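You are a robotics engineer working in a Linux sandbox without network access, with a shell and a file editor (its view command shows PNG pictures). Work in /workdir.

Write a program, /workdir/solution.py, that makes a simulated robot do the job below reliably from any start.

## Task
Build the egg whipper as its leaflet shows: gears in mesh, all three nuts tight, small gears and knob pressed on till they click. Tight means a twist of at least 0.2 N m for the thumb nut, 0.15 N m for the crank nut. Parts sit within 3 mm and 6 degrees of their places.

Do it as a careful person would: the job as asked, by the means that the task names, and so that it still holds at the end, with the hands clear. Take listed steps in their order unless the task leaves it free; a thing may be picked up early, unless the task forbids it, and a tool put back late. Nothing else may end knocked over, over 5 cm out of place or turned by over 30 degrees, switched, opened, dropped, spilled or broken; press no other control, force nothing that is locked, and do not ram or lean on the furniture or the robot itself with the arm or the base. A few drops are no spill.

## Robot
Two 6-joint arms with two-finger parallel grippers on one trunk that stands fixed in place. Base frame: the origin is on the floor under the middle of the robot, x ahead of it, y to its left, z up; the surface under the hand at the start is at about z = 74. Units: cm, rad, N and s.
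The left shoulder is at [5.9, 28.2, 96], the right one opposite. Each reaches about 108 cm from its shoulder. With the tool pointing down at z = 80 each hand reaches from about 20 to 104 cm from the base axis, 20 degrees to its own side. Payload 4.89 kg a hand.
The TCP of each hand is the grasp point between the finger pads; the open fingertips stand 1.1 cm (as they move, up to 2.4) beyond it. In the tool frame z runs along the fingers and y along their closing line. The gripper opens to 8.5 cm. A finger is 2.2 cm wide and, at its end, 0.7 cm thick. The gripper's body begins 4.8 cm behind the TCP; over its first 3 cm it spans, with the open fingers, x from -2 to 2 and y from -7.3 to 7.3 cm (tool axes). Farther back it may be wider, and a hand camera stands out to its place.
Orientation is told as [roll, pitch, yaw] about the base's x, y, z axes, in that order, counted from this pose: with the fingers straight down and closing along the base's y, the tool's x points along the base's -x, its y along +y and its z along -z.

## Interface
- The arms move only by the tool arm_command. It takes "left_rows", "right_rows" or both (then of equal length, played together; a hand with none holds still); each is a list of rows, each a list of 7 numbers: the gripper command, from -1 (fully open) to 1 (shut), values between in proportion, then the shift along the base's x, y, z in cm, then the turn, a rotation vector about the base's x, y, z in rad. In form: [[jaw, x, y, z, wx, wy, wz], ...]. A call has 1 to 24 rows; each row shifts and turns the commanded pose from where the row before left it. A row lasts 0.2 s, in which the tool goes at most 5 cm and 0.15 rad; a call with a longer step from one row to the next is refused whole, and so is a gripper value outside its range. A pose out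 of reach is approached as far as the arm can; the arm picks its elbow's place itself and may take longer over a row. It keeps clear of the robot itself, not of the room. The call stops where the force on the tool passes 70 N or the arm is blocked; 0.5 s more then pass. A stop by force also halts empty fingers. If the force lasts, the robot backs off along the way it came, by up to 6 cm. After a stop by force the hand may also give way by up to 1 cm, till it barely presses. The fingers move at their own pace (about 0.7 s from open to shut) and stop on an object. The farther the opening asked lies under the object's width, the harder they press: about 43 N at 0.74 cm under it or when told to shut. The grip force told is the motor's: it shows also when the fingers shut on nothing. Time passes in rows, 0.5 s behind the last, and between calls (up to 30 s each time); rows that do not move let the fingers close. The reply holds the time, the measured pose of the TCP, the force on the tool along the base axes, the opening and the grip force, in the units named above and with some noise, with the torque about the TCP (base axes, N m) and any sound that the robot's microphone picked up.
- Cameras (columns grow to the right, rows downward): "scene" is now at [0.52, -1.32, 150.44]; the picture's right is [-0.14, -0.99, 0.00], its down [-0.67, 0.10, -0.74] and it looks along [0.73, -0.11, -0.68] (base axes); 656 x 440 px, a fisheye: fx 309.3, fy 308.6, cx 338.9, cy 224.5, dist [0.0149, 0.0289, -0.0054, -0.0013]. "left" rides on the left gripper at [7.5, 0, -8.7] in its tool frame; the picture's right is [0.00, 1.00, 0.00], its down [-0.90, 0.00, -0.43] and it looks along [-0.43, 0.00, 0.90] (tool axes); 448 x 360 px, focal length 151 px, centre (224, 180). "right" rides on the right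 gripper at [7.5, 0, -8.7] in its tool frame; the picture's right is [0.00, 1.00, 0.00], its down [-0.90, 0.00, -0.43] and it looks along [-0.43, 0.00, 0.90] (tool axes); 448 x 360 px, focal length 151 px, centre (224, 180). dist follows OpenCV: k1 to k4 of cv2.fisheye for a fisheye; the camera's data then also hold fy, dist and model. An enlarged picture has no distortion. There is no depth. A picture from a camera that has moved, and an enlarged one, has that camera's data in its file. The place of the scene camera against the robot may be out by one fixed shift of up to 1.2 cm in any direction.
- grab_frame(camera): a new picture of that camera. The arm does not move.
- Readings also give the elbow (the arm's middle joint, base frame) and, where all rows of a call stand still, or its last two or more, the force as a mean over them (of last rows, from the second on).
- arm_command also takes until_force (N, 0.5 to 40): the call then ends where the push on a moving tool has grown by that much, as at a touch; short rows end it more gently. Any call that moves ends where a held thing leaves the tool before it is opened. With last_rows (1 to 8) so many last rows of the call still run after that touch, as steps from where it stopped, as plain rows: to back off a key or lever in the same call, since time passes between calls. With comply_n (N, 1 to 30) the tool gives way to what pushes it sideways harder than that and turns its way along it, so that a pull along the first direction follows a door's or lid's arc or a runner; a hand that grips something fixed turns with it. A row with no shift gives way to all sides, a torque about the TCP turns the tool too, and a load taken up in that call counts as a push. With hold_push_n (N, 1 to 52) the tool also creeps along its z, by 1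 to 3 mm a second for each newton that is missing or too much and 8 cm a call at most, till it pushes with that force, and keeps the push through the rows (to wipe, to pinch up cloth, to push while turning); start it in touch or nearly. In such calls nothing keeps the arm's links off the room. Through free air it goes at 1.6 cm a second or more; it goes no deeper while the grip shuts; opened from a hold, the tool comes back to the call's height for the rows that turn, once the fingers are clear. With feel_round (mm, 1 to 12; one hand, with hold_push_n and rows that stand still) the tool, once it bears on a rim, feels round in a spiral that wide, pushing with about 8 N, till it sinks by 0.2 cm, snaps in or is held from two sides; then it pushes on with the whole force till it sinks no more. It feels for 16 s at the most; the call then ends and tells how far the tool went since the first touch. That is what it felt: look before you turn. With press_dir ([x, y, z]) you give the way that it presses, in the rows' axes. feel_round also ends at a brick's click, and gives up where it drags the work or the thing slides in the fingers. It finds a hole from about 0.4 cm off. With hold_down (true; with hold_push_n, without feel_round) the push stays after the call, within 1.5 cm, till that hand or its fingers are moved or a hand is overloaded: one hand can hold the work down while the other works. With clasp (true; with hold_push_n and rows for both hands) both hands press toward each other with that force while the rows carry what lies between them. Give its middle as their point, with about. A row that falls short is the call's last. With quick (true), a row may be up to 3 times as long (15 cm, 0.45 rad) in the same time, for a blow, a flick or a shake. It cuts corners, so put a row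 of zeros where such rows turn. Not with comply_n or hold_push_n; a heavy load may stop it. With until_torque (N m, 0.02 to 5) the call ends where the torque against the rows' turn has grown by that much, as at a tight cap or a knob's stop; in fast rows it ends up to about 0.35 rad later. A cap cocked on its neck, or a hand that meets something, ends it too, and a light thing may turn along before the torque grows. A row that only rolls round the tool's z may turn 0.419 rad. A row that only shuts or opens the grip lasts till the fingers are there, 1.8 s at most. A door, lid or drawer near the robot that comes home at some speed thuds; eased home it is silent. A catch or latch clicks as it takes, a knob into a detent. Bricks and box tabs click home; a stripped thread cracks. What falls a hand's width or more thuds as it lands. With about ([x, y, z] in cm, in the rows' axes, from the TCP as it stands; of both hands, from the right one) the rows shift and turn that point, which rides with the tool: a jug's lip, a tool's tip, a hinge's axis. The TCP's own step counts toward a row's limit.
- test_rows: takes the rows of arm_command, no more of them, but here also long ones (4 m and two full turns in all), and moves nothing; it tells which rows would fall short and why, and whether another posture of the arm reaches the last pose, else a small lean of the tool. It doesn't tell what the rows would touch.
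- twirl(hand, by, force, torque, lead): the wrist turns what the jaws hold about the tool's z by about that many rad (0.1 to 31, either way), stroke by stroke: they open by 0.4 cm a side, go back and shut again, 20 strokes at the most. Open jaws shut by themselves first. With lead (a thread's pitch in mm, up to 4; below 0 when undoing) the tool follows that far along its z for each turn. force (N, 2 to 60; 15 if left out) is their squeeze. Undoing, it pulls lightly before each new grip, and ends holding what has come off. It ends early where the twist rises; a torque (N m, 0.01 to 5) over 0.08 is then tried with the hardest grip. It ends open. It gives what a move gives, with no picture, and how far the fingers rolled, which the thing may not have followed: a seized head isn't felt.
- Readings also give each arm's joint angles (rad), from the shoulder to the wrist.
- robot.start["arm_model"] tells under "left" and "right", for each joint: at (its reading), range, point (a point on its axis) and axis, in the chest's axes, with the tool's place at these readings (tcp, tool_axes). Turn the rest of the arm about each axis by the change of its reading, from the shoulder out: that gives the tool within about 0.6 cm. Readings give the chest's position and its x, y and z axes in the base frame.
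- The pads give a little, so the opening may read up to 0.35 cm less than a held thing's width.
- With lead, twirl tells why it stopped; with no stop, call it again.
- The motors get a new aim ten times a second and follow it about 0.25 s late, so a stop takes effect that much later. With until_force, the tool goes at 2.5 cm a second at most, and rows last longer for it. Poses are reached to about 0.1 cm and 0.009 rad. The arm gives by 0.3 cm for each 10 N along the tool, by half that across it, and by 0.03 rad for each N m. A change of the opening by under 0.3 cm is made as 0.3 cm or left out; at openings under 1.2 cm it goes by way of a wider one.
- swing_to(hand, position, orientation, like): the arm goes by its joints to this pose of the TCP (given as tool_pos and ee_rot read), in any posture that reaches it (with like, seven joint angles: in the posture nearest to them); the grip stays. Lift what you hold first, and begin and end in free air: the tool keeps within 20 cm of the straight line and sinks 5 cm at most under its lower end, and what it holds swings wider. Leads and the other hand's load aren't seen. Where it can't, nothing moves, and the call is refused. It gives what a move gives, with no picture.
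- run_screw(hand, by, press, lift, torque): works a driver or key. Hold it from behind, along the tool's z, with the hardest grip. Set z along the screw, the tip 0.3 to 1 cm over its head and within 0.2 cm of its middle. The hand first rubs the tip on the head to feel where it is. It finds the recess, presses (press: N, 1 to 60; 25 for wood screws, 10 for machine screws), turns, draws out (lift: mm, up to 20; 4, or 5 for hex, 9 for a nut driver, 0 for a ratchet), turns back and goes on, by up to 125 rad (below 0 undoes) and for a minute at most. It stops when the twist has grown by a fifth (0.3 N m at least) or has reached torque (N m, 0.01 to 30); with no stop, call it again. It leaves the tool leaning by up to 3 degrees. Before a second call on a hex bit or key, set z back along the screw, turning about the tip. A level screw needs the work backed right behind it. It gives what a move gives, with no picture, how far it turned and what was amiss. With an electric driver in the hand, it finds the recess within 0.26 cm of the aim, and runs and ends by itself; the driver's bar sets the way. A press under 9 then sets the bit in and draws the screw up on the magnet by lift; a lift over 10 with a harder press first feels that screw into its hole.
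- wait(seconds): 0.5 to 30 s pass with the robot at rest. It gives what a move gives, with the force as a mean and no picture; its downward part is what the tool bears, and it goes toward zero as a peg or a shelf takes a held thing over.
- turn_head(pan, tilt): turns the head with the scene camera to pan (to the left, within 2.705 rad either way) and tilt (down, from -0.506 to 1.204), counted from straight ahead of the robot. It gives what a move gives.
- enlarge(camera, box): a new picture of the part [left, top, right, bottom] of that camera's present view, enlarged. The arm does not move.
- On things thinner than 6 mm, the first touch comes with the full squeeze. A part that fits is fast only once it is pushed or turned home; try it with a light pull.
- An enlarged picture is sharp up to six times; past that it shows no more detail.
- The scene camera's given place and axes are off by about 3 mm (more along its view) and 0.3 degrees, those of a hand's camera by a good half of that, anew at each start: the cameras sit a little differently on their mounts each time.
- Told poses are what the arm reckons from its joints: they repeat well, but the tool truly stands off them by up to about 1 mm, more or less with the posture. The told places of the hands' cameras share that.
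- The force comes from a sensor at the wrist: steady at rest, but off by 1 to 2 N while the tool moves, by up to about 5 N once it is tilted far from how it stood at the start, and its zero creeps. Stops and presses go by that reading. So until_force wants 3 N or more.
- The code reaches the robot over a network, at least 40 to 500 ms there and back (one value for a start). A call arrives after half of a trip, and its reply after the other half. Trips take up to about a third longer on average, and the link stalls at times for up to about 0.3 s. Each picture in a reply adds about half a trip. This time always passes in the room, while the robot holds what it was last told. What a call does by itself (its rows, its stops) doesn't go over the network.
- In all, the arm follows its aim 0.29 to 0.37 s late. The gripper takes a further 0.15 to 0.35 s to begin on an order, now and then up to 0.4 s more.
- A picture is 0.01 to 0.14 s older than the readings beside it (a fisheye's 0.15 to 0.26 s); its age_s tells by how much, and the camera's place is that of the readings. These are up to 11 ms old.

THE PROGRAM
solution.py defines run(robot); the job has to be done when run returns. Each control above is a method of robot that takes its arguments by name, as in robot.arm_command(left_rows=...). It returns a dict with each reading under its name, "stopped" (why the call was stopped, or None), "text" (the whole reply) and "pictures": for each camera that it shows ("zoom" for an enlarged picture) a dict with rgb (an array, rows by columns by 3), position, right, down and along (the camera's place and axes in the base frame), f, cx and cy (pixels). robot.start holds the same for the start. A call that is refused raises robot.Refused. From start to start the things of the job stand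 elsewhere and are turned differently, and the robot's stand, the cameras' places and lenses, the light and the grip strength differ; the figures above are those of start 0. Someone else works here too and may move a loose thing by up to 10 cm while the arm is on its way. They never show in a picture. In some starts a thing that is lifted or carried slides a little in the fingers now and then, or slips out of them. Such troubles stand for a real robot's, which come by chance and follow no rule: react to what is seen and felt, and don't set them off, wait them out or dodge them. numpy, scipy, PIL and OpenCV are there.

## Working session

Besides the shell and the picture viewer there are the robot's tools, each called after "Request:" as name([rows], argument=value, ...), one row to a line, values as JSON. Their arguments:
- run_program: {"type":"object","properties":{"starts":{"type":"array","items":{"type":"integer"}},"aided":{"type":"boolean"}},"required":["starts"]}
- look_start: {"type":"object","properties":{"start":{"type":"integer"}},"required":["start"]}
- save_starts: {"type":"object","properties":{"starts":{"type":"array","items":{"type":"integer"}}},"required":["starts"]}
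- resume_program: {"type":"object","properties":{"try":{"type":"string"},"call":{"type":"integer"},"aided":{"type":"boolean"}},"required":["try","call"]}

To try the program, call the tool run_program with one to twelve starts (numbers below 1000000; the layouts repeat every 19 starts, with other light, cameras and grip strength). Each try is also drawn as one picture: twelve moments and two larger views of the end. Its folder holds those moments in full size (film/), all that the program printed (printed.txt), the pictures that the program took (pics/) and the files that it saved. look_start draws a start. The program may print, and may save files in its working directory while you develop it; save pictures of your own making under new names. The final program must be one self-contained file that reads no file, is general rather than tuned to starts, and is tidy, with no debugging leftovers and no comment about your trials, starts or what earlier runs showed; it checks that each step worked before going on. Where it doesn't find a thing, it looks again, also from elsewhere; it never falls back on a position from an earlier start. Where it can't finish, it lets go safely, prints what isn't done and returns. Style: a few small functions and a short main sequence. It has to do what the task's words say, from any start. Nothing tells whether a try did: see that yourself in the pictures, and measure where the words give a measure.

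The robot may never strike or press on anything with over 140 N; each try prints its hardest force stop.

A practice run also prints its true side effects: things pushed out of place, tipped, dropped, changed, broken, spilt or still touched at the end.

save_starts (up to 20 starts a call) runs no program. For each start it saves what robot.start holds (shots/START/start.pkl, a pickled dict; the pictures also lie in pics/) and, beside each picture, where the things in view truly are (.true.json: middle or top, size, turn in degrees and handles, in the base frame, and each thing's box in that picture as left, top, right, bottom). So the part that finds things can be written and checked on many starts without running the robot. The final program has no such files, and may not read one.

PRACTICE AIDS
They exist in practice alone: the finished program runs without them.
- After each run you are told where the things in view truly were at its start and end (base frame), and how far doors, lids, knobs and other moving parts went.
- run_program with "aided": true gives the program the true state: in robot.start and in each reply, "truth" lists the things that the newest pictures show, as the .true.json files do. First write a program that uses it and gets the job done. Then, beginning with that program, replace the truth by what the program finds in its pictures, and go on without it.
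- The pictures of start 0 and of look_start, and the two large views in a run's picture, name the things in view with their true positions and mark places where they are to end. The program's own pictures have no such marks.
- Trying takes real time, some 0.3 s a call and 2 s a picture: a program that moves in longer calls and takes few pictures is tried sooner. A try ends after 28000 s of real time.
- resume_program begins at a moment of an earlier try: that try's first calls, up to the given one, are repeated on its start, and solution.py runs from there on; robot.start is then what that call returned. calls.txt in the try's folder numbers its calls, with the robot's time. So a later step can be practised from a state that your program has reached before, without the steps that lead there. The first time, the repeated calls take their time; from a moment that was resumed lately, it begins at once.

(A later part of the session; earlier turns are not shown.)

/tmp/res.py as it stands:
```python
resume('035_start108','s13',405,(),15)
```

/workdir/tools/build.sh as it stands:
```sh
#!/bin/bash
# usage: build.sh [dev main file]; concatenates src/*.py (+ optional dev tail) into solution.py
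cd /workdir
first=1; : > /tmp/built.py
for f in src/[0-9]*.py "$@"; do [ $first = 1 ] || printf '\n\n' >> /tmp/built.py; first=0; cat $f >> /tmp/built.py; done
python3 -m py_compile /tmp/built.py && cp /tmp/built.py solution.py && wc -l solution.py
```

```bash
cd /workdir; echo "resume('035_start105','s04',195,['small gear'],6)" > /tmp/res.py; tools/build.sh tools/dev.py /tmp/res.py; cat tools/dev.py | head -150; sed -n 185,200p runs/035_start105/calls.txt | cut -c1-160
```

```text
1905 solution.py
# ======== development harness (not part of the final program)
import pickle as _pk, time as _tm, os as _os, sys as _sys
np.set_printoptions(precision=3, suppress=True, linewidth=170)
class _Robot:
    def __init__(s, r): s._r, s.n, s.start, s.Refused, s.truth, s.t = r, 0, r.start, r.Refused, [], 0
    def __getattr__(s, name):
        f = getattr(s._r, name)
        def call(**k):
            out = f(**k); s.n += 1; s.t = out.get('time') or getattr(s, 't', 0); s.truth = out.get('truth') or getattr(s, 'truth', [])
            print('#%d' % (s.n + _BASECALL[0]), name, out['text'], file=_FULL, flush=True)
            side = 'left' if 'left_rows' in k or k.get('hand') == 'left' else 'right'
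            opts = {a: b for a, b in k.items() if not a.endswith('_rows')}
            first = out['text'].split('\n')
            sound = [(a, b if len(str(b)) < 300 else '') for a, b in out.items() if not a.startswith(('left', 'right', 'chest', 'head', 'time', 'text', 'stopped', 'pictures', 'truth'))]
            if name in ('arm_command', 'twirl', 'wait') and ((opts and opts != {'until_force': 5.0}) or out['stopped'] or sound or name != 'arm_command'):
                log('  #%d r%.0f %s %s z=%.2f F=%s M=%s open=%.2f %s %s' % (s.n + _BASECALL[0], _tm.time() - _T0, name[:5], opts, out[side + '_tool_pos'][2], np.round(out[side + '_contact_force'], 1), np.round(out[side + '_moment'], 2), out[side + '_opening'], (out['stopped'] or '').replace('the force on the tool changed by as much as was asked; the commanded pose now lies on the row', 'FORCE').split("'s line")[0][:260], sound or ''))
            s.last = out
            return out
        return call
_LOG = open('log.txt', 'w'); _FULL = open('full.txt', 'w')
def log(*a): print(*a, file=_LOG, flush=True)
_N = [0]
def _draw(views, kind, frame, edges, tag, bodies=[]):
    for v in views[-1:]:
        im = v.rgb.clip(0, 255).astype('u1').copy(); uv, n, ok = v.outline(placed(frame, visible(v, edges, frame, bodies + [(kind.blocks, frame)])))
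        for a in uv[ok]: cv2.circle(im, tuple(int(x) for x in a * 16), 14, (0, 255, 0), -1, cv2.LINE_AA, 4)
        cv2.putText(im, tag, (3, 14), 0, .5, (255, 0, 255), 1); cv2.imwrite('v%03d.jpg' % _N[0], im[..., ::-1])
_refine = refine
def refine(views, kind, frame, spread, bodies, search=None, axes=shift(), above=-1.0):
    F, sup = _refine(views, kind, frame, spread, bodies, search, axes, above); _N[0] += 1; edges = kind.edges[kind.edges[:, 2] > above]
    log('  v%03d fit %s n=%d sup=%.2f at %s d=%s tilt=%s dyaw=%.3f' % (_N[0], kind.name, len(views), sup, F[:3, 3], (F - frame)[:3, 3] @ axes[:3, :3], F[:2, 2], turn_of(F @ inv(frame))[2]))
    _draw(views, kind, F, kind.edges if edges is None else edges, '%d %s %.2f' % (_N[0], kind.name, sup), bodies)
    if _KEEP: _pk.dump(([(v.rgb.clip(0,255).astype('u1'), v.eye, v.axes, v.focal, v.centre, v.tool, v.gripper) for v in views], kind.name, frame, spread, bodies, F), open('f%03d.pkl' % _N[0], 'wb'))
    return F, sup
_KEEP = True
_KINDS = {k.name: k for k in SEARCH_ORDER}
def save_state(b, name):
    st = dict(things=[(t.kind.name, t.pose, t.mounted) for t in b.things], area=b.area, head=b.head_mount, call=b.robot.n + _BASECALL[0],
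              arms=[(a.mount, a.jaw, (a.aim, a.drift), b.things.index(a.load) if a.load else None, a.hold) for a in b.arms])
    _pk.dump(st, open('state_%s.pkl' % name, 'wb')); log('== %s done: call %d t=%s real=%.0f' % (name, st['call'], b.robot.t, _tm.time() - _T0))
_BASECALL = [0]; _T0 = _tm.time()
def load_state(b, path):
    st = _pk.load(open(path, 'rb')); b.things = [Thing(_KINDS[n], p, m) for n, p, m in st['things']]; b.area = st['area']; b.head_mount = st['head']; _BASECALL[0] = st['call']
    for a, (m, j, aim, l, h) in zip(b.arms, st['arms']): a.mount, a.jaw, (a.aim, a.drift), a.load, a.hold = m, j, aim, None if l is None else b.things[l], h

_TRUE = {'base': 'whipper base', 'bowl': 'whipper bowl', 'deck': 'gear deck', 'bridge': 'bridge plate', 'sleeve': 'spacer sleeve', 'crank': 'crank arm', 'strainer': 'yolk strainer', 'knob': 'crank knob'}
def _base(b): return [t for t in b.things if t.kind is BASE][0]
def tru(b, word):
    for t in b.robot.truth:
        w = moved(inv(_base(b).pose), array([t['centre']]))[0]
        if t['name'] == _TRUE.get(word, word) and norm(w[:2]) < 13: log('   TRUE', t['name'], 'W', w, 'yaw', t['yaw'], 'tilt', t.get('tilt'), t.get('foot_top_z'))
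def snap(b, name, point=None, half=40):
    """scene camera close-up"""
    p = b.robot.grab_frame(camera='scene')['pictures']['scene'] if not hasattr(b, '_cam') else b._cam; b._cam = p
    q = array([p['right'], p['down'], p['along']]) @ ((_base(b).pose[:3, 3] + 10 * UP if point is None else point) - p['position'])
    r = np.hypot(*q[:2]); u = array([p['cx'], p['cy']]) + p['f'] * np.arctan2(r, q[2]) * q[:2] / r
    z = b.robot.enlarge(camera='scene', box=[int(x) for x in (*(u - half), *(u + half))])['pictures']['zoom']
    cv2.imwrite(name + '.jpg', z['rgb'][..., ::-1])
import traceback as _tb, builtins as _bi
cv2.setNumThreads(1)
def print(*a, **k):
    _bi.print(*a, **k)
    if not k: log('!!', *a)
_ALL_STEPS = list(STEPS); _RESUME = None; _STOP = 99
_mount, _take_stock, _run, _pick, _lower_into, _line_up, _set_down, _overview = mount, take_stock, run, pick, lower_into, line_up, set_down, overview
def mount(b, step):
    i = [s is step for s in _ALL_STEPS].index(True)
    if i >= _STOP: raise SystemExit
    log('-- step', i, step.kind.name, 'call', b.robot.n + _BASECALL[0])
    _mount(b, step); tru(b, step.kind.name)
    if step.kind is THUMB_NUT: tru(b, 'base'); tru(b, 'bridge')
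    save_state(b, 's%02d' % i)
def take_stock(b):
    if _RESUME:
        load_state(b, _RESUME); b.first_view = _first_view(_os.path.dirname(_RESUME))
        if _LATER:
            _BASECALL[0] = _LATER[0]; b.dropped |= set(_LATER[1])
            for a in b.arms: a.drift = shift(); a.read(b.robot.start); a.aim = a.tool
        return
    _take_stock(b); log('stock', ' '.join('%s(%.0f,%.0f)' % (t.kind.name, *t.pose[:2, 3]) for t in b.things), 'head', b.head_mount[:2, 3]); save_state(b, 'cal')
def pick(b, arm, thing, tool, v):
    log('  pick', arm.side, thing.kind.name, thing.pose[:3, 3], 'tilt %.0f' % np.degrees(np.arccos(-tool[2, 2]))); _pick(b, arm, thing, tool, v); log('  held open=%.2f' % arm.opening)
def lower_into(arm, seat, step):
    log('  lined', (arm.load.pose - seat)[:2, 3], turn_of(arm.load.pose @ inv(seat)) * 1000); ok = _lower_into(arm, seat, step)
    log('  left', (arm.tool @ arm.hold - seat)[:3, 3], ok); return ok
def set_down(b, arm, places):
    t = arm.load; _set_down(b, arm, places); log('  set down at', t.pose[:3, 3], 'axis', t.pose[:3, 2])
def overview(b):
    v = _overview(b); _N[0] += 1; cv2.imwrite('v%03d.jpg' % _N[0], v.rgb.clip(0, 255).astype('u1')[..., ::-1]); log('  v%03d overview' % _N[0]); return v
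def run(robot):
    try: _run(_Robot(robot))
    except SystemExit: pass
    except Exception: log(_tb.format_exc()); _bi.print(_tb.format_exc()[-400:])
    log('END cpu %.0f real %.0f' % (_tm.process_time(), _tm.time() - _T0))
_LATER = None
def _first_view(d):
    import glob, json
    P = [dict(json.load(open(f.replace('.png', '.json'))), rgb=cv2.imread(f)[..., ::-1]) for f in sorted(glob.glob(d + '/pics/*_zoom.png'))[:6]]
    for p in P: p.setdefault('f', p.get('fx'))
    return View(mosaic(P)).thumbnail()
def resume(run, state, call=None, dropped=(), stop=99):
    """state: 'cal' or 'sNN'"""
    global _RESUME, STEPS, _LATER, _STOP
    _LATER = call and (call, dropped); _STOP = stop
    _RESUME = '/workdir/runs/%s/state_%s.pkl' % (run, state); STEPS = _ALL_STEPS[0 if state == 'cal' else int(state[1:]) + 1:]
185 341.9 s enlarge
186 343.2 s arm_command
187 345.0 s arm_command
188 346.7 s arm_command
189 347.0 s enlarge
190 349.1 s arm_command
191 352.9 s arm_command
192 354.2 s wait
193 355.4 s wait
194 357.2 s arm_command
195 358.5 s arm_command
196 360.7 s arm_command
197 361.0 s enlarge
198 362.0 s enlarge
199 362.5 s enlarge
200 363.0 s enlarge
```

Request:
resume_program(try="035_start105", call=195)

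```text
start 105: the program ran to its end; ended at 420 s after 39 calls; force stops 0; side effects: none; picture: runs/037_start105/film.png
truly, at the start (base frame, cm): whipper base middle [63.8, -5.3, 81.2], turned -86.0 degrees; whipper bowl middle [45.1, -15.9, 77.8], turned 125.0 degrees; gear deck middle [67.0, 18.9, 76.6], turned -94.0 degrees; bridge plate middle [80.1, 18.0, 75.8], turned -94.0 degrees; beater middle [58.4, -20.7, 78.2], turned 60.0 degrees; beater middle [90.0, -34.1, 78.2], turned -100.0 degrees; large gear middle [81.1, -10.4, 78.5], turned 118.0 degrees; spacer sleeve middle [48.4, 16.5, 75.3], turned -46.0 degrees; spacer sleeve middle [55.4, 21.8, 75.3], turned 131.0 degrees; crank arm middle [83.2, 2.8, 75.2], turned -86.0 degrees; funnel middle [44.1, -37.9, 77.3], turned -175.0 degrees; yolk strainer middle [84.5, -50.3, 74.9], turned -68.0 degrees; small gear middle [59.6, -34.0, 74.8], turned -27.0 degrees; small gear middle [97.2, -46.0, 74.8], turned -21.0 degrees; thumb nut middle [88.8, 20.4, 74.8], turned 0.0 degrees; thumb nut middle [93.7, 29.0, 74.8], turned 63.0 degrees
truly, at the end (base frame, cm): whipper base middle [63.8, -5.3, 81.2], turned -86.0 degrees; whipper bowl middle [64.4, -5.3, 79.4], turned 155.0 degrees; gear deck middle [64.5, -5.2, 84.5], turned -86.0 degrees; bridge plate middle [80.1, 18.0, 75.8], turned -94.0 degrees; beater middle [62.4, -3.3, 81.5], turned 54.0 degrees; beater middle [62.7, -7.4, 81.5], turned -52.0 degrees; large gear middle [81.1, -10.4, 78.5], turned 118.0 degrees; spacer sleeve middle [48.4, 16.5, 75.3], turned -46.0 degrees; spacer sleeve middle [55.4, 21.8, 75.3], turned 131.0 degrees; crank arm middle [83.2, 2.8, 75.2], turned -86.0 degrees; funnel middle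 [44.1, -37.9, 77.3], turned -175.0 degrees; yolk strainer middle [84.5, -50.3, 74.9], turned -68.0 degrees; small gear middle [62.3, -3.3, 85.3], turned -26.0 degrees; small gear middle [62.6, -7.4, 85.3], turned -41.0 degrees; thumb nut middle [88.8, 20.4, 74.8], turned 0.0 degrees; thumb nut middle [93.7, 29.0, 74.8], turned 63.0 degrees
```

```bash
cd /workdir; cut -c1-170 runs/037_start105/log.txt | head -80; cat runs/037_start105/printed.txt | head
```

```text
-- step 5 small gear call 195
  v001 overview
  v002 fit small gear n=1 sup=0.84 at [69.73  -8.091 83.783] d=[-0.019 -0.009  0.084] tilt=[-0.  0.] dyaw=-0.027
  v003 fit small gear n=1 sup=0.74 at [69.669 -8.066 85.262] d=[-0.057  0.013 -0.037] tilt=[ 0. -0.] dyaw=-0.022
  v004 fit small gear n=2 sup=0.81 at [69.74  -8.104 83.745] d=[ 0.011 -0.013 -0.038] tilt=[-0.  0.] dyaw=0.029
  v005 fit small gear n=1 sup=0.82 at [69.732 -8.089 83.772] d=[-0.009  0.015  0.027] tilt=[-0.     0.001] dyaw=0.000
  v006 fit small gear n=1 sup=0.88 at [69.75  -8.111 83.753] d=[ 0.009 -0.007  0.008] tilt=[-0.     0.001] dyaw=-0.000
  v007 fit small gear n=2 sup=0.62 at [69.732 -8.075 85.278] d=[ 0.063 -0.008  0.016] tilt=[-0. -0.] dyaw=0.022
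  v008 fit small gear n=1 sup=0.68 at [69.726 -8.081 85.263] d=[-0.006 -0.007 -0.015] tilt=[-0. -0.] dyaw=0.002
  v009 fit small gear n=1 sup=0.57 at [69.75  -8.077 85.269] d=[ 0.018 -0.002 -0.009] tilt=[-0. -0.] dyaw=-0.001
  v010 fit small gear n=2 sup=0.86 at [69.72  -8.085 83.721] d=[-0.01   0.007 -0.062] tilt=[ 0.011 -0.006] dyaw=0.041
  v011 fit small gear n=1 sup=0.87 at [69.718 -8.08  83.739] d=[-0.002  0.005  0.019] tilt=[ 0.011 -0.006] dyaw=-0.001
  v012 fit small gear n=1 sup=0.88 at [69.732 -8.094 83.741] d=[ 0.013 -0.009  0.021] tilt=[ 0.011 -0.006] dyaw=-0.001
  v013 fit small gear n=2 sup=0.73 at [69.732 -8.103 84.753] d=[ 0.064 -0.036 -0.509] tilt=[ 0.001 -0.   ] dyaw=0.000
  v014 fit small gear n=1 sup=0.84 at [69.729 -8.097 84.781] d=[-0.003  0.006  0.028] tilt=[ 0.001 -0.   ] dyaw=-0.000
  v015 fit small gear n=1 sup=0.70 at [69.739 -8.105 84.748] d=[ 0.007 -0.003 -0.005] tilt=[ 0.001 -0.   ] dyaw=-0.000
  pick right small gear [69.74  -8.104 83.745] tilt 0
  #216 r345 arm_c {'until_force': 12} z=89.54 F=[1.5 0.  0.7] M=[0.   0.21 0.  ] open=3.08  
  v016 fit small gear n=2 sup=0.81 at [69.73  -8.103 83.764] d=[-0.011  0.002  0.019] tilt=[-0.  0.] dyaw=-0.015
  v017 fit small gear n=1 sup=0.82 at [69.727 -8.085 83.789] d=[-0.     0.012  0.003] tilt=[ 0.001 -0.002] dyaw=-0.010
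  held open=1.71
  v018 fit deck n=1 sup=0.91 at [64.638 -5.122 83.209] d=[0.02 0.01 0.01] tilt=[ 0. -0.] dyaw=-0.003
  v019 fit beater n=1 sup=0.98 at [62.756 -7.401 77.248] d=[-0.037 -0.009 -0.011] tilt=[ 0. -0.] dyaw=0.000
  v020 fit small gear n=1 sup=0.93 at [62.482 -3.152 84.555] d=[-0.037 -0.024  0.006] tilt=[-0. -0.] dyaw=-0.003
  v021 fit small gear n=1 sup=0.83 at [ 69.497 -10.649  88.759] d=[0.001 0.001 0.001] tilt=[ 0.001 -0.   ] dyaw=0.000
  v022 fit small gear n=1 sup=0.83 at [62.735 -7.399 86.704] d=[ 0.002 -0.001  0.002] tilt=[-0.002 -0.002] dyaw=0.000
  lined [-0.021  0.002] [ 2.478 -1.638  0.1  ]
  #230 r373 arm_c {'until_force': 6.0} z=88.27 F=[ 1.4 -0.1  2.1] M=[-0.03  0.12  0.  ] open=1.71 stopped in row 9 (right hand): FORCE 
  left [ 0.009 -0.004  0.136] True
  #231 r383 arm_c {'until_force': 30} z=87.97 F=[ 1.3 -0.1  2.3] M=[ 0.04  0.14 -0.01] open=1.71 stopped in row 13 (right hand): FORCE [('heard', 'snap')]
  v023 fit small gear n=1 sup=0.93 at [62.836 -7.389 84.575] d=[0.076 0.028 0.027] tilt=[-0.034  0.027] dyaw=0.004
== s05 done: call 234 t=419.0 real=390
END cpu 12 real 390
```

```bash
cd /workdir; tools/build.sh tools/dev.py; rm -rf /tmp/src_ctx12; cp -r src /tmp/src_ctx12; df -h /workdir | tail -1; du -sh runs
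```

```text
1902 solution.py
/dev/vda        252G   29G   53G  36% /
28G	runs
```

Request:
run_program(starts=[111,112,113,114,115,116,117,118,119,120])

```text
start 111: the program ran to its end; ended at 1404 s after 515 calls; force stops 0; side effects: none; picture: runs/038_start111/film.png
truly, at the start (base frame, cm): whipper base middle [67.6, -6.0, 81.2], turned -87.0 degrees; whipper bowl middle [64.5, -29.6, 77.8], turned -96.0 degrees; gear deck middle [54.1, 13.7, 76.5], turned -178.0 degrees; bridge plate middle [74.5, 17.1, 75.8], turned -93.0 degrees; beater middle [53.4, -20.4, 78.2], turned 6.0 degrees; beater middle [42.2, -28.3, 78.2], turned -126.0 degrees; large gear middle [50.2, -10.8, 78.5], turned 17.0 degrees; spacer sleeve middle [83.9, 23.8, 75.3], turned -60.0 degrees; spacer sleeve middle [73.3, 43.9, 75.3], turned 133.0 degrees; crank arm middle [85.7, 2.3, 75.2], turned -105.0 degrees; funnel middle [91.1, -31.7, 77.3], turned 123.0 degrees; yolk strainer middle [91.8, -46.1, 74.9], turned 52.0 degrees; small gear middle [46.8, -41.8, 74.8], turned -15.0 degrees; small gear middle [61.6, -41.7, 74.8], turned 93.0 degrees; thumb nut middle [70.0, 31.7, 74.8], turned 159.0 degrees; thumb nut middle [86.0, 35.0, 74.8], turned 120.0 degrees
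truly, at the end (base frame, cm): whipper base middle [67.6, -6.0, 81.2], turned -87.0 degrees; whipper bowl middle [68.1, -5.9, 79.4], turned -59.0 degrees; gear deck middle [68.3, -6.0, 84.5], turned -87.0 degrees; bridge plate middle [70.0, -5.9, 86.8], turned -87.0 degrees; beater middle [66.1, -3.9, 81.5], turned -169.0 degrees; beater middle [66.5, -8.2, 81.5], turned 29.0 degrees; large gear middle [71.5, -2.3, 88.3], turned -154.0 degrees; spacer sleeve middle [67.7, 2.2, 85.1], turned -70.0 degrees; spacer sleeve middle [68.7, -14.1, 85.1], turned 136.0 degrees; crank arm middle [70.4, 0.1, 92.0], turned 113.0 degrees; funnel middle [71.4, -9.2, 86.1], turned 126.0 degrees; yolk strainer middle [71.5, -9.3, 89.4], turned 58.0 degrees; small gear middle [66.1, -3.9, 85.4], turned 166.0 degrees; small gear middle [66.5, -8.2, 85.4], turned -77.0 degrees; thumb nut middle [67.8, 2.2, 88.0], turned 126.0 degrees; thumb nut middle [68.7, -14.2, 88.0], turned 93.0 degrees
The egg whipper is built.

start 112: the program ran to its end; ended at 1403 s after 536 calls; force stops 0; side effects: none; picture: runs/038_start112/film.png
truly, at the start (base frame, cm): whipper base middle [53.2, 2.1, 81.2], turned 94.0 degrees; whipper bowl middle [53.5, -20.0, 77.8], turned -107.0 degrees; gear deck middle [64.5, 25.4, 76.6], turned -86.0 degrees; bridge plate middle [77.5, 26.3, 75.8], turned -86.0 degrees; beater middle [87.0, -26.2, 78.2], turned 155.0 degrees; beater middle [75.3, 8.4, 78.2], turned 0.0 degrees; large gear middle [69.4, -4.2, 78.5], turned 101.0 degrees; spacer sleeve middle [53.8, 17.8, 75.3], turned -180.0 degrees; spacer sleeve middle [91.9, 32.1, 75.3], turned -78.0 degrees; crank arm middle [85.4, -16.5, 75.2], turned -97.0 degrees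; funnel middle [80.1, -0.6, 77.3], turned -136.0 degrees; yolk strainer middle [95.0, -46.3, 74.9], turned 165.0 degrees; small gear middle [98.1, -32.6, 74.8], turned -158.0 degrees; small gear middle [59.9, -34.3, 74.8], turned 37.0 degrees; thumb nut middle [84.0, 7.2, 74.8], turned 4.0 degrees; thumb nut middle [58.9, 52.2, 74.8], turned 63.0 degrees
truly, at the end (base frame, cm): whipper base middle [53.2, 2.1, 81.2], turned 94.0 degrees; whipper bowl middle [52.5, 2.1, 79.4], turned -99.0 degrees; gear deck middle [52.6, 2.1, 84.5], turned 94.0 degrees; bridge plate middle [50.7, 1.9, 86.8], turned 94.0 degrees; beater middle [54.4, 4.3, 81.5], turned 140.0 degrees; large gear middle [49.4, -1.6, 88.3], turned 114.0 degrees; spacer sleeve middle [52.1, 10.2, 85.1], turned -175.0 degrees; spacer sleeve middle [53.1, -6.1, 85.1], turned -79.0 degrees; crank arm middle [50.4, -4.0, 92.0], turned -68.0 degrees; funnel middle [49.4, 5.4, 86.1], turned -58.0 degrees; yolk strainer middle [49.4, 5.5, 89.4], turned 166.0 degrees; small gear middle [54.4, 4.3, 85.4], turned 10.0 degrees; small gear middle [54.7, 0.1, 85.4], turned -130.0 degrees; thumb nut middle [52.0, 10.3, 88.0], turned -26.0 degrees; thumb nut middle [53.1, -6.1, 88.0], turned 36.0 degrees; crank nut middle [49.4, -1.6, 92.5], turned 91.0 degrees
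The egg whipper is built.

start 113: the program ran to its end; ended at 1230 s after 502 calls; force stops 0; side effects: none; picture: runs/038_start113/film.png
truly, at the start (base frame, cm): whipper base middle [51.3, -13.3, 81.2], turned 87.0 degrees; whipper bowl middle [58.1, -33.4, 77.8], turned -102.0 degrees; gear deck middle [49.7, 6.9, 76.6], turned -174.0 degrees; bridge plate middle [67.3, 12.7, 75.8], turned -87.0 degrees; beater middle [71.2, -27.1, 79.0], turned -91.0 degrees; beater middle [62.8, -44.8, 78.2], turned 30.0 degrees; large gear middle [70.2, -14.8, 78.5], turned 34.0 degrees; spacer sleeve middle [52.0, 23.9, 75.3], turned -4.0 degrees; crank arm middle [78.4, -4.9, 75.2], turned 177.0 degrees; funnel middle [71.1, -39.2, 80.1], turned -91.0 degrees; yolk strainer middle [81.7, -39.7, 74.9], turned 17.0 degrees; small gear middle [33.4, -21.4, 74.8], turned -44.0 degrees; small gear middle [93.9, -51.3, 74.8], turned -35.0 degrees; thumb nut middle [74.7, 39.3, 74.8], turned -127.0 degrees; thumb nut middle [65.2, -1.7, 74.8], turned 51.0 degrees; crank nut middle [70.5, -0.8, 74.8], turned 40.0 degrees
truly, at the end (base frame, cm): whipper base middle [51.3, -13.3, 81.2], turned 87.0 degrees; whipper bowl middle [50.8, -13.3, 79.4], turned -138.0 degrees; gear deck middle [50.7, -13.3, 84.5], turned 87.0 degrees; bridge plate middle [48.9, -13.2, 86.8], turned 87.0 degrees; beater middle [52.7, -15.5, 81.5], turned 39.0 degrees; beater middle [52.8, -11.3, 81.5], turned -64.0 degrees; large gear middle [47.1, -16.6, 88.3], turned 104.0 degrees; spacer sleeve middle [51.2, -5.1, 85.1], turned 0.0 degrees; spacer sleeve middle [50.3, -21.5, 85.1], turned -141.0 degrees; crank arm middle [47.8, -19.1, 92.0], turned -75.0 degrees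; funnel middle [47.9, -9.7, 86.1], turned -93.0 degrees; yolk strainer middle [48.0, -9.8, 89.4], turned 13.0 degrees; small gear middle [52.7, -15.5, 85.4], turned 75.0 degrees; small gear middle [52.8, -11.3, 85.4], turned -149.0 degrees; thumb nut middle [50.3, -21.5, 88.0], turned -163.0 degrees; thumb nut middle [51.1, -5.1, 88.0], turned 13.0 degrees
The egg whipper is built.

start 114: the program ran to its end; ended at 532 s after 384 calls; force stops 0; side effects: none; picture: runs/038_start114/film.png
truly, at the start (base frame, cm): whipper base middle [50.4, -4.6, 81.2], turned 104.0 degrees; whipper bowl middle [57.3, -26.9, 77.8], turned -71.0 degrees; gear deck middle [47.9, 19.6, 76.2], turned -4.0 degrees; bridge plate middle [70.0, 17.7, 75.8], turned -100.0 degrees; beater middle [85.8, -41.4, 78.2], turned 165.0 degrees; beater middle [63.9, -39.7, 78.2], turned 174.0 degrees; large gear middle [71.4, -10.2, 78.5], turned 31.0 degrees; spacer sleeve middle [60.8, 35.2, 75.3], turned -49.0 degrees; spacer sleeve middle [45.0, 30.0, 75.3], turned -47.0 degrees; crank arm middle [71.3, 1.0, 75.2], turned -61.0 degrees; funnel middle [95.5, -29.4, 77.3], turned -68.0 degrees; yolk strainer middle [82.7, -34.4, 74.9], turned 80.0 degrees; small gear middle [38.3, -26.9, 74.8], turned -76.0 degrees; small gear middle [42.5, -35.0, 74.8], turned 21.0 degrees; thumb nut middle [79.0, 27.5, 74.8], turned -52.0 degrees; thumb nut middle [42.2, 40.8, 74.8], turned 52.0 degrees
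truly, at the end (base frame, cm): whipper base middle [50.4, -4.6, 81.2], turned 104.0 degrees; whipper bowl middle [49.7, -4.8, 79.4], turned -53.0 degrees; gear deck middle [49.9, -4.7, 84.5], turned 104.0 degrees; bridge plate middle [70.0, 17.7, 75.8], turned -100.0 degrees; beater middle [51.3, -2.2, 81.5], turned 113.0 degrees; beater middle [52.2, -6.4, 81.5], turned -178.0 degrees; large gear middle [79.5, -5.3, 76.2], turned -145.0 degrees; spacer sleeve middle [60.8, 35.2, 75.3], turned -49.0 degrees; spacer sleeve middle [45.0, 30.0, 75.3], turned -47.0 degrees; crank arm middle [71.3, 1.0, 75.2], turned -61.0 degrees; funnel middle [95.5, -29.4, 77.3], turned -68.0 degrees; yolk strainer middle [82.7, -34.4, 74.9], turned 80.0 degrees; small gear middle [52.3, -6.3, 85.3], turned -76.0 degrees; small gear middle [51.4, -2.2, 85.3], turned 27.0 degrees; thumb nut middle [79.0, 27.5, 74.8], turned -52.0 degrees; thumb nut middle [42.2, 40.8, 74.8], turned 52.0 degrees
Trouble: the right arm stopped: stopped in row 6 (right hand): the held thing left the tool; the commanded pose is now the measured one.
Trouble: the large gear cannot be gripped where it lies.
Trouble: the large gear cannot be gripped where it lies.
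Trouble: the large gear cannot be gripped where it lies.
Trouble: the large gear cannot be gripped where it lies.
Trouble: the large gear cannot be gripped where it lies.
Trouble: the large gear cannot be gripped where it lies.
Trouble: the large gear cannot be gripped where it lies.
Trouble: the large gear cannot be gripped where it lies.
Trouble: the large gear cannot be gripped where it lies.
Not done: the large gear is not mounted, the sleeve is not mounted, the sleeve is not mounted, the bridge is not mounted, the thumb nut is not mounted, the thumb nut is not mounted, the crank is not mounted, the crank nut is not mounted, the knob is not mounted, the funnel is not mounted, the strainer is not mounted.

start 115: the program ran to its end; ended at 1360 s after 612 calls; force stops 0; side effects: none; picture: runs/038_start115/film.png
truly, at the start (base frame, cm): whipper base middle [52.9, -2.2, 81.2], turned 73.0 degrees; whipper bowl middle [62.7, -34.3, 77.8], turned 94.0 degrees; gear deck middle [77.1, 41.5, 75.2], turned -29.0 degrees; bridge plate middle [74.7, 18.3, 75.8], turned -91.0 degrees; beater middle [60.0, -18.4, 78.2], turned 110.0 degrees; beater middle [85.0, -24.7, 78.2], turned 165.0 degrees; large gear middle [74.6, -2.5, 78.5], turned 92.0 degrees; spacer sleeve middle [36.2, 6.3, 75.3], turned 83.0 degrees; spacer sleeve middle [38.8, 22.8, 75.3], turned -74.0 degrees; crank arm middle [88.3, 19.6, 75.2], turned 170.0 degrees; funnel middle [88.9, -40.5, 77.3], turned -63.0 degrees; yolk strainer middle [90.1, -52.4, 74.9], turned 96.0 degrees; small gear middle [51.5, -23.6, 74.8], turned -7.0 degrees; small gear middle [69.2, -15.1, 74.8], turned -176.0 degrees; thumb nut middle [58.4, 30.8, 74.8], turned -15.0 degrees;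 thumb nut middle [45.5, 23.9, 74.8], turned -144.0 degrees
truly, at the end (base frame, cm): whipper base middle [52.9, -2.2, 81.2], turned 73.0 degrees; whipper bowl middle [52.3, -2.0, 79.4], turned 103.0 degrees; gear deck middle [52.3, -2.0, 84.5], turned 73.0 degrees; bridge plate middle [50.5, -1.5, 86.8], turned 73.0 degrees; beater middle [54.8, -0.6, 81.5], turned -171.0 degrees; beater middle [53.6, -4.7, 81.5], turned 131.0 degrees; large gear middle [48.0, -4.4, 88.3], turned -175.0 degrees; spacer sleeve middle [54.6, 5.9, 85.1], turned 86.0 degrees; spacer sleeve middle [49.9, -9.8, 85.1], turned -95.0 degrees; crank arm middle [48.3, -6.9, 92.0], turned -85.0 degrees; funnel middle [50.5, 2.2, 86.1], turned -4.0 degrees; yolk strainer middle [50.5, 2.2, 89.4], turned 88.0 degrees; small gear middle [53.6, -4.7, 85.4], turned -36.0 degrees; small gear middle [54.8, -0.6, 85.4], turned -127.0 degrees; thumb nut middle [54.7, 5.8, 88.0], turned -42.0 degrees; thumb nut middle [49.8, -9.8, 88.0], turned 165.0 degrees
Trouble: the left arm stopped: stopped in row 3 (left hand): the held thing left the tool; the commanded pose is now the measured one.
Trouble: the right arm stopped: stopped in row 5 (right hand): the held thing left the tool; the commanded pose is now the measured one.
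The egg whipper is built.

start 116: the program ran to its end; ended at 1295 s after 562 calls; force stops 0; side effects: none; picture: runs/038_start116/film.png
truly, at the start (base frame, cm): whipper base middle [59.2, -5.1, 81.2], turned 177.0 degrees; whipper bowl middle [53.8, -23.7, 77.8], turned -7.0 degrees; gear deck middle [54.5, 18.8, 76.6], turned 9.0 degrees; bridge plate middle [79.0, 16.6, 75.8], turned -85.0 degrees; beater middle [88.6, -5.6, 78.2], turned 70.0 degrees; beater middle [68.6, -25.9, 78.2], turned -19.0 degrees; large gear middle [78.8, -11.5, 78.5], turned -114.0 degrees; spacer sleeve middle [63.9, 29.8, 75.3], turned -134.0 degrees; spacer sleeve middle [83.8, 35.4, 75.3], turned -48.0 degrees; crank arm middle [92.1, 26.9, 75.2], turned -12.0 degrees; funnel middle [97.8, -31.1, 77.3], turned -42.0 degrees; yolk strainer middle [103.8, -40.8, 74.9], turned -92.0 degrees; small gear middle [66.3, -40.3, 74.8], turned 34.0 degrees; small gear middle [54.5, -37.4, 74.8], turned 67.0 degrees; thumb nut middle [90.4, 41.0, 74.8], turned -25.0 degrees; crank nut middle [83.5, -2.8, 74.8], turned 91.0 degrees
truly, at the end (base frame, cm): whipper base middle [59.2, -5.1, 81.2], turned 177.0 degrees; whipper bowl middle [59.2, -5.7, 79.4], turned -18.0 degrees; gear deck middle [59.2, -5.7, 84.5], turned 177.0 degrees; bridge plate middle [59.1, -7.5, 86.8], turned 177.0 degrees; beater middle [57.2, -3.6, 81.5], turned -101.0 degrees; beater middle [61.5, -3.8, 81.5], turned 162.0 degrees; large gear middle [62.5, -9.3, 88.3], turned -71.0 degrees; spacer sleeve middle [51.1, -5.2, 85.1], turned -136.0 degrees; spacer sleeve middle [67.4, -6.2, 85.1], turned -50.0 degrees; crank arm middle [65.0, -8.5, 92.0], turned 16.0 degrees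; funnel middle [55.6, -8.5, 86.1], turned -62.0 degrees; yolk strainer middle [55.6, -8.5, 89.4], turned -104.0 degrees; small gear middle [57.2, -3.6, 85.4], turned -143.0 degrees; small gear middle [61.5, -3.8, 85.4], turned -111.0 degrees; thumb nut middle [51.0, -5.2, 88.0], turned 47.0 degrees; thumb nut middle [67.4, -6.2, 88.0], turned -50.0 degrees
The egg whipper is built.

start 117: the program ran to its end; ended at 1649 s after 790 calls; force stops 0; side effects: none; picture: runs/038_start117/film.png
truly, at the start (base frame, cm): whipper base middle [58.5, 5.0, 81.2], turned -94.0 degrees; whipper bowl middle [57.7, -18.4, 77.8], turned -87.0 degrees; gear deck middle [48.4, 32.3, 76.5], turned 33.0 degrees; bridge plate middle [64.9, 33.8, 75.8], turned -71.0 degrees; beater middle [75.4, -32.7, 78.2], turned -164.0 degrees; beater middle [54.3, -32.8, 78.2], turned 179.0 degrees; large gear middle [73.9, -1.4, 78.5], turned -83.0 degrees; spacer sleeve middle [43.1, 49.3, 75.3], turned 85.0 degrees; spacer sleeve middle [54.7, 52.3, 75.3], turned 98.0 degrees; crank arm middle [85.6, 31.6, 75.2], turned 57.0 degrees; funnel middle [45.9, -36.9, 77.3], turned 11.0 degrees; yolk strainer middle [81.0, -42.7, 74.9], turned 25.0 degrees; small gear middle [43.0, 6.0, 74.8], turned -113.0 degrees; small gear middle [39.8, -11.6, 74.8], turned 44.0 degrees; thumb nut middle [48.3, 49.1, 74.8], turned -2.0 degrees; crank nut middle [72.1, 8.0, 74.8], turned 111.0 degrees
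truly, at the end (base frame, cm): whipper base middle [58.5, 5.0, 81.2], turned -94.0 degrees; whipper bowl middle [59.1, 5.0, 79.4], turned -80.0 degrees; gear deck middle [59.2, 4.9, 84.5], turned -94.0 degrees; bridge plate middle [61.0, 4.9, 86.8], turned -94.0 degrees; beater middle [57.3, 7.2, 81.5], turned 38.0 degrees; beater middle [57.1, 3.0, 81.5], turned -15.0 degrees; large gear middle [62.9, 8.3, 88.3], turned -74.0 degrees; spacer sleeve middle [59.8, 13.1, 85.1], turned 81.0 degrees; spacer sleeve middle [58.5, -3.2, 85.1], turned 123.0 degrees; crank arm middle [62.2, 10.8, 92.0], turned 104.0 degrees; funnel middle [61.9, 1.3, 86.1], turned 81.0 degrees; yolk strainer middle [62.0, 1.3, 89.4], turned 23.0 degrees; small gear middle [57.1, 3.0, 85.4], turned 63.0 degrees; small gear middle [57.3, 7.2, 85.4], turned 11.0 degrees; thumb nut middle [59.8, 13.2, 88.0], turned -30.0 degrees; thumb nut middle [58.5, -3.2, 88.0], turned 143.0 degrees
Trouble: the right arm stopped: stopped in row 9 (right hand): the held thing left the tool; the commanded pose is now the measured one.
Trouble: the right arm stopped: stopped in row 24 (right hand): the held thing left the tool; the commanded pose is now the measured one.
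Trouble: the right arm finds no clear way.
Trouble: the right arm finds no clear way.
The egg whipper is built.

start 118: the program ran to its end; ended at 1237 s after 537 calls; force stops 0; side effects: none; picture: runs/038_start118/film.png
truly, at the start (base frame, cm): whipper base middle [51.7, 1.7, 81.2], turned 148.0 degrees; whipper bowl middle [55.6, -21.1, 77.8], turned -82.0 degrees; gear deck middle [50.2, 26.2, 76.6], turned -26.0 degrees; bridge plate middle [69.6, 23.8, 75.8], turned -93.0 degrees; beater middle [88.0, -27.4, 78.2], turned 46.0 degrees; beater middle [62.8, -35.6, 78.2], turned -136.0 degrees; large gear middle [76.7, -6.4, 78.5], turned 121.0 degrees; spacer sleeve middle [86.2, 33.8, 75.3], turned 54.0 degrees; spacer sleeve middle [79.2, 23.3, 75.3], turned 44.0 degrees; crank arm middle [74.7, 4.4, 75.2], turned 180.0 degrees; funnel middle [72.4, -33.6, 80.1], turned -93.0 degrees; yolk strainer middle [82.8, -38.5, 74.9], turned -166.0 degrees; small gear middle [38.7, -24.7, 74.8], turned 24.0 degrees; small gear middle [91.0, -41.3, 74.8], turned -74.0 degrees; thumb nut middle [62.7, 42.2, 74.8], turned -177.0 degrees; crank nut middle [67.6, 6.2, 74.8], turned 95.0 degrees
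truly, at the end (base frame, cm): whipper base middle [51.7, 1.7, 81.2], turned 148.0 degrees; whipper bowl middle [51.4, 1.1, 79.4], turned -23.0 degrees; gear deck middle [51.3, 1.2, 84.5], turned 148.0 degrees; bridge plate middle [50.4, -0.4, 86.8], turned 148.0 degrees; beater middle [54.2, 1.8, 81.5], turned -75.0 degrees; beater middle [50.6, 4.0, 81.5], turned -44.0 degrees; large gear middle [52.5, -3.6, 88.3], turned -101.0 degrees; spacer sleeve middle [58.2, -3.2, 85.1], turned 46.0 degrees; spacer sleeve middle [44.4, 5.6, 85.1], turned 42.0 degrees; crank arm middle [55.1, -4.1, 92.0], turned -13.0 degrees; funnel middle [46.9, 0.5, 86.1], turned -51.0 degrees; yolk strainer middle [47.0, 0.5, 89.4], turned -158.0 degrees; small gear middle [54.2, 1.8, 85.4], turned -77.0 degrees; small gear middle [50.6, 4.0, 85.4], turned 35.0 degrees; thumb nut middle [58.3, -3.2, 88.0], turned 118.0 degrees; thumb nut middle [44.4, 5.5, 88.0], turned 158.0 degrees
Trouble: the small gear is not in the fingers.
The egg whipper is built.

start 119: the program ran to its end; ended at 1333 s after 536 calls; force stops 0; side effects: none; picture: runs/038_start119/film.png
truly, at the start (base frame, cm): whipper base middle [46.1, -10.5, 81.2], turned -3.0 degrees; whipper bowl middle [62.4, -38.3, 77.8], turned -67.0 degrees; gear deck middle [62.5, 11.2, 76.6], turned -97.0 degrees; bridge plate middle [75.5, 9.7, 75.8], turned -97.0 degrees; beater middle [73.9, -51.7, 78.2], turned -155.0 degrees; beater middle [63.0, -25.8, 78.2], turned -67.0 degrees; large gear middle [81.1, -20.8, 78.5], turned -163.0 degrees; spacer sleeve middle [51.5, 28.5, 75.3], turned 60.0 degrees; spacer sleeve middle [75.8, 30.3, 75.3], turned 144.0 degrees; crank arm middle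 [67.3, -14.6, 75.2], turned 141.0 degrees; funnel middle [77.4, -43.1, 80.1], turned -88.0 degrees; yolk strainer middle [87.6, -52.1, 74.9], turned 121.0 degrees; small gear middle [54.9, -52.2, 74.8], turned 164.0 degrees; small gear middle [52.0, -24.4, 74.8], turned 57.0 degrees; thumb nut middle [95.8, 13.7, 74.8], turned -114.0 degrees; thumb nut middle [49.3, 3.0, 74.8], turned -175.0 degrees
truly, at the end (base frame, cm): whipper base middle [46.1, -10.5, 81.2], turned -3.0 degrees; whipper bowl middle [46.1, -9.9, 79.4], turned -98.0 degrees; gear deck middle [46.2, -9.9, 84.5], turned -3.0 degrees; bridge plate middle [46.3, -8.1, 86.8], turned -3.0 degrees; beater middle [48.2, -11.9, 81.5], turned -54.0 degrees; beater middle [44.0, -11.8, 81.5], turned 165.0 degrees; large gear middle [42.8, -6.2, 88.3], turned -165.0 degrees; spacer sleeve middle [37.9, -9.5, 85.1], turned 60.0 degrees; spacer sleeve middle [54.3, -10.2, 85.1], turned 144.0 degrees; crank arm middle [40.4, -7.1, 92.0], turned -163.0 degrees; funnel middle [49.8, -7.1, 86.1], turned -16.0 degrees; yolk strainer middle [49.9, -7.0, 89.4], turned 118.0 degrees; small gear middle [48.2, -11.9, 85.4], turned -57.0 degrees; small gear middle [44.0, -11.8, 85.4], turned -75.0 degrees; thumb nut middle [54.3, -10.2, 88.0], turned -145.0 degrees; thumb nut middle [38.0, -9.5, 88.0], turned 143.0 degrees
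The egg whipper is built.

start 120: the program ran to its end; ended at 1293 s after 539 calls; force stops 0; side effects: none; picture: runs/038_start120/film.png
truly, at the start (base frame, cm): whipper base middle [68.1, -5.3, 81.2], turned -96.0 degrees; whipper bowl middle [65.6, -25.0, 77.8], turned -90.0 degrees; gear deck middle [55.5, 17.4, 76.1], turned -12.0 degrees; bridge plate middle [81.5, 20.3, 75.8], turned -90.0 degrees; beater middle [88.2, -45.8, 78.2], turned 54.0 degrees; beater middle [70.0, -42.2, 78.2], turned -156.0 degrees; large gear middle [87.1, -11.6, 78.5], turned 44.0 degrees; spacer sleeve middle [79.7, 35.0, 75.3], turned 26.0 degrees; spacer sleeve middle [61.2, 38.6, 75.3], turned 101.0 degrees; crank arm middle [85.0, 4.2, 75.2], turned 100.0 degrees; funnel middle [83.5, -36.7, 80.1], turned -106.0 degrees; yolk strainer middle [104.9, -46.2, 74.9], turned -63.0 degrees; small gear middle [45.8, -31.1, 74.8], turned -163.0 degrees; small gear middle [96.8, -37.4, 74.8], turned 75.0 degrees; thumb nut middle [42.0, 29.9, 74.8], turned 18.0 degrees; thumb nut middle [60.1, 30.9, 74.8], turned 78.0 degrees
truly, at the end (base frame, cm): whipper base middle [68.1, -5.3, 81.2], turned -96.0 degrees; whipper bowl middle [68.8, -5.3, 79.4], turned -175.0 degrees; gear deck middle [68.8, -5.3, 84.5], turned -96.0 degrees; bridge plate middle [70.5, -5.6, 86.8], turned -96.0 degrees; beater middle [66.6, -7.2, 81.5], turned 137.0 degrees; beater middle [67.0, -3.0, 81.5], turned 129.0 degrees; large gear middle [72.5, -2.2, 88.3], turned 12.0 degrees; spacer sleeve middle [67.9, -13.5, 85.1], turned 25.0 degrees; spacer sleeve middle [69.6, 2.8, 85.1], turned 84.0 degrees; crank arm middle [72.0, 0.4, 92.0], turned 101.0 degrees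; funnel middle [71.4, -9.2, 86.1], turned -110.0 degrees; yolk strainer middle [71.4, -9.2, 89.4], turned -48.0 degrees; small gear middle [67.0, -3.0, 85.4], turned 132.0 degrees; small gear middle [66.6, -7.2, 85.4], turned 148.0 degrees; thumb nut middle [69.6, 2.8, 88.0], turned -12.0 degrees; thumb nut middle [67.9, -13.5, 88.0], turned 42.0 degrees
The egg whipper is built.
```

```bash
cd /workdir; du -sh runs/038_start114 runs/038_start117; grep -n "step 6" runs/038_start114/log.txt | head -3; awk '/-- step 6/{f=1} f' runs/038_start114/log.txt | cut -c1-190 | head -60
```

```text
251M	runs/038_start114
368M	runs/038_start117
122:-- step 6 large gear call 162
136:-- step 6 large gear call 178
188:-- step 6 large gear call 224
-- step 6 large gear call 162
  v067 fit large gear n=1 sup=0.81 at [ 71.477 -10.131  74.05 ] d=[-0.025 -0.019  0.05 ] tilt=[0. 0.] dyaw=-0.022
  pick right large gear [ 71.477 -10.131  74.05 ] tilt 0
  #167 r408 arm_c {'until_force': 12} z=86.06 F=[-0.7  0.   0.7] M=[-0.01 -0.09  0.03] open=3.04  
  v068 fit large gear n=2 sup=0.81 at [ 71.485 -10.138  74.069] d=[ 0.008 -0.007  0.018] tilt=[-0.001  0.   ] dyaw=-0.001
  v069 fit large gear n=1 sup=0.76 at [ 71.512 -10.101  74.045] d=[-0.021  0.057  0.005] tilt=[-0.005  0.003] dyaw=-0.003
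  v070 fit large gear n=1 sup=0.51 at [ 71.502 -10.11   74.454] d=[-0.015  0.046 -0.404] tilt=[-0.01   0.007] dyaw=0.015
  v071 fit large gear n=1 sup=0.77 at [ 71.526 -10.103  74.043] d=[-0.034  0.06   0.006] tilt=[-0.006  0.003] dyaw=-0.002
  v072 fit large gear n=1 sup=0.80 at [ 71.553 -10.125  74.373] d=[-0.068  0.049 -0.323] tilt=[-0.047  0.021] dyaw=0.028
  held open=1.56
  #174 r423 arm_c {} z=95.90 F=[-0.4  0.7  0.2] M=[-0.09 -0.04  0.01] open=0.00 stopped in row 6 (right hand): the held thing left the tool; the commanded pose is now the measured one 
!! Trouble: the right arm stopped: stopped in row 6 (right hand): the held thing left the tool; the commanded pose is now the measured one.
  #175 r424 wait {'seconds': 0.5} z=95.91 F=[-0.3  0.8  0.3] M=[-0.11 -0.03  0.  ] open=0.00  
  #176 r425 wait {'seconds': 0.5} z=95.91 F=[-0.4  0.6  0.7] M=[-0.08 -0.04  0.01] open=0.00  
-- step 6 large gear call 178
  v073 fit large gear n=1 sup=0.29 at [56.062 -4.399 78.013] d=[-0.756  0.661  0.003] tilt=[0.9   0.126] dyaw=0.197
  v074 fit large gear n=1 sup=0.23 at [59.033 -5.2   78.008] d=[ 0.037 -0.014 -0.002] tilt=[-0.895 -0.163] dyaw=0.238
  v075 fit large gear n=1 sup=0.21 at [57.038 -4.279 78.009] d=[-0.349 -0.435 -0.001] tilt=[0.897 0.15 ] dyaw=0.320
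  v076 fit large gear n=1 sup=0.36 at [58.852 -3.958 78.012] d=[-0.691  0.221  0.002] tilt=[-0.909  0.008] dyaw=0.145
  v077 fit large gear n=1 sup=0.22 at [56.179 -5.54  78.008] d=[-0.766  0.933 -0.002] tilt=[ 0.909 -0.029] dyaw=0.042
  v078 fit large gear n=1 sup=0.16 at [59.557 -7.215 78.008] d=[ 0.436 -0.581 -0.001] tilt=[-0.903 -0.109] dyaw=0.194
  v079 fit large gear n=1 sup=0.29 at [76.181 -7.091 78.019] d=[0.052 0.217 0.009] tilt=[-0.513 -0.75 ] dyaw=-0.302
  v080 fit large gear n=1 sup=0.21 at [75.009 -8.836 78.008] d=[-0.479  0.558 -0.002] tilt=[0.352 0.839] dyaw=-0.099
  v081 fit large gear n=1 sup=0.33 at [55.756 -4.187 78.01 ] d=[-1.169  0.167 -0.   ] tilt=[0.887 0.202] dyaw=0.007
  v082 fit large gear n=1 sup=0.37 at [58.816 -3.791 78.01 ] d=[-0.239  0.093  0.   ] tilt=[-0.897 -0.149] dyaw=-0.052
  v083 fit large gear n=1 sup=0.26 at [55.804 -3.6   78.009] d=[-0.968 -0.492 -0.   ] tilt=[0.888 0.194] dyaw=0.090
  v084 fit large gear n=1 sup=0.45 at [58.16  -1.952 78.012] d=[-0.777  0.883  0.002] tilt=[-0.886 -0.203] dyaw=0.099
  v085 fit large gear n=1 sup=0.15 at [59.15  -2.291 74.   ] d=[-0.063  0.078  0.   ] tilt=[0. 0.] dyaw=-0.009
  v086 fit large gear n=1 sup=0.28 at [55.616 -2.286 74.003] d=[-0.132 -0.096  0.003] tilt=[-0. -0.] dyaw=-0.005
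  v087 fit large gear n=1 sup=0.14 at [59.37  -3.771 74.   ] d=[-0.065 -0.133  0.   ] tilt=[ 0. -0.] dyaw=0.026
  v088 fit large gear n=2 sup=0.40 at [57.741 -2.158 78.014] d=[-0.419 -0.206  0.002] tilt=[-0.906 -0.083] dyaw=-0.133
  v089 fit large gear n=1 sup=0.43 at [57.735 -2.148 78.017] d=[-0.007  0.01   0.003] tilt=[-0.906 -0.083] dyaw=-0.000
  v090 fit large gear n=1 sup=0.41 at [57.741 -2.161 78.013] d=[ 0.    -0.004 -0.   ] tilt=[-0.906 -0.083] dyaw=-0.000
  v091 fit large gear n=2 sup=0.42 at [57.779 -1.87  76.93 ] d=[-0.381  0.082 -1.082] tilt=[-0.974 -0.214] dyaw=-0.008
  v092 fit large gear n=1 sup=0.57 at [57.787 -1.875 76.93 ] d=[ 0.009 -0.005 -0.   ] tilt=[-0.974 -0.213] dyaw=-0.001
  v093 fit large gear n=1 sup=0.43 at [57.769 -1.862 76.925] d=[-0.009  0.007 -0.005] tilt=[-0.974 -0.214] dyaw=0.000
  v094 overview
  v095 fit large gear n=1 sup=0.66 at [76.134 -7.235 78.018] d=[-0.05   0.131  0.008] tilt=[0.787 0.456] dyaw=-0.122
  v096 fit large gear n=1 sup=0.29 at [78.505 -6.404 78.006] d=[ 0.58  -0.354 -0.004] tilt=[-0.706 -0.573] dyaw=0.035
  v097 fit large gear n=1 sup=0.30 at [77.108 -6.944 78.013] d=[-1.093 -0.258  0.003] tilt=[-0.825 -0.382] dyaw=0.159
  v098 fit large gear n=1 sup=0.67 at [76.158 -7.292 78.023] d=[ 0.058 -0.014  0.013] tilt=[0.805 0.423] dyaw=0.209
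  v099 fit large gear n=1 sup=0.28 at [76.678 -7.028 73.993] d=[ 0.218  0.04  -0.007] tilt=[0.002 0.001] dyaw=-0.053
  v100 fit large gear n=1 sup=0.59 at [76.13  -7.235 78.021] d=[ 0.176 -0.862  0.011] tilt=[0.787 0.456] dyaw=-0.160
  v101 fit large gear n=1 sup=0.24 at [76.998 -6.226 78.009] d=[-0.646 -1.233 -0.001] tilt=[-0.649 -0.637] dyaw=0.091
  v102 fit large gear n=2 sup=0.66 at [76.144 -7.242 78.055] d=[-0.014  0.05   0.032] tilt=[0.786 0.457] dyaw=0.043
  v103 fit large gear n=1 sup=0.68 at [76.142 -7.241 78.056] d=[-0.003  0.002  0.002] tilt=[0.786 0.457] dyaw=-0.001
  v104 fit large gear n=1 sup=0.61 at [76.14  -7.237 78.06 ] d=[-0.004  0.005  0.005] tilt=[0.783 0.462] dyaw=0.006
  v105 fit large gear n=2 sup=0.65 at [76.14  -7.233 78.028] d=[0.006 0.001 0.01 ] tilt=[0.785 0.458] dyaw=0.003
  v106 fit large gear n=1 sup=0.68 at [76.137 -7.237 78.03 ] d=[-0.003 -0.004  0.003] tilt=[0.786 0.456] dyaw=-0.002
  v107 fit large gear n=1 sup=0.63 at [76.146 -7.228 78.032] d=[0.006 0.006 0.005] tilt=[0.784 0.46 ] dyaw=0.003
  v108 fit large gear n=2 sup=0.59 at [76.135 -7.233 78.042] d=[0.004 0.002 0.021] tilt=[0.785 0.458] dyaw=0.003
  v109 fit large gear n=1 sup=0.60 at [76.133 -7.236 78.047] d=[-0.002 -0.003  0.005] tilt=[0.786 0.456] dyaw=-0.002
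  v110 fit large gear n=1 sup=0.67 at [76.143 -7.228 78.05 ] d=[0.008 0.006 0.008] tilt=[0.784 0.46 ] dyaw=0.004
  v111 fit large gear n=2 sup=0.75 at [76.087 -7.228 78.2  ] d=[-0.071  0.064  0.177] tilt=[0.775 0.449] dyaw=0.028
  v112 fit large gear n=1 sup=0.81 at [76.089 -7.224 78.206] d=[0.002 0.005 0.006] tilt=[0.775 0.449] dyaw=0.000
  v113 fit large gear n=1 sup=0.75 at [76.08  -7.232 78.202] d=[-0.007 -0.004  0.003] tilt=[0.776 0.449] dyaw=-0.000
  v114 fit large gear n=2 sup=0.72 at [76.09  -7.229 78.216] d=[-0.044  0.005  0.198] tilt=[0.775 0.447] dyaw=-0.001
  v115 fit large gear n=1 sup=0.82 at [76.093 -7.226 78.22 ] d=[0.003 0.003 0.005] tilt=[0.774 0.448] dyaw=0.001
  v116 fit large gear n=1 sup=0.74 at [76.078 -7.234 78.221] d=[-0.012 -0.005  0.005] tilt=[0.775 0.447] dyaw=-0.000
  v117 fit large gear n=2 sup=0.75 at [76.086 -7.233 78.212] d=[-0.045  0.003  0.191] tilt=[0.774 0.445] dyaw=-0.002
```

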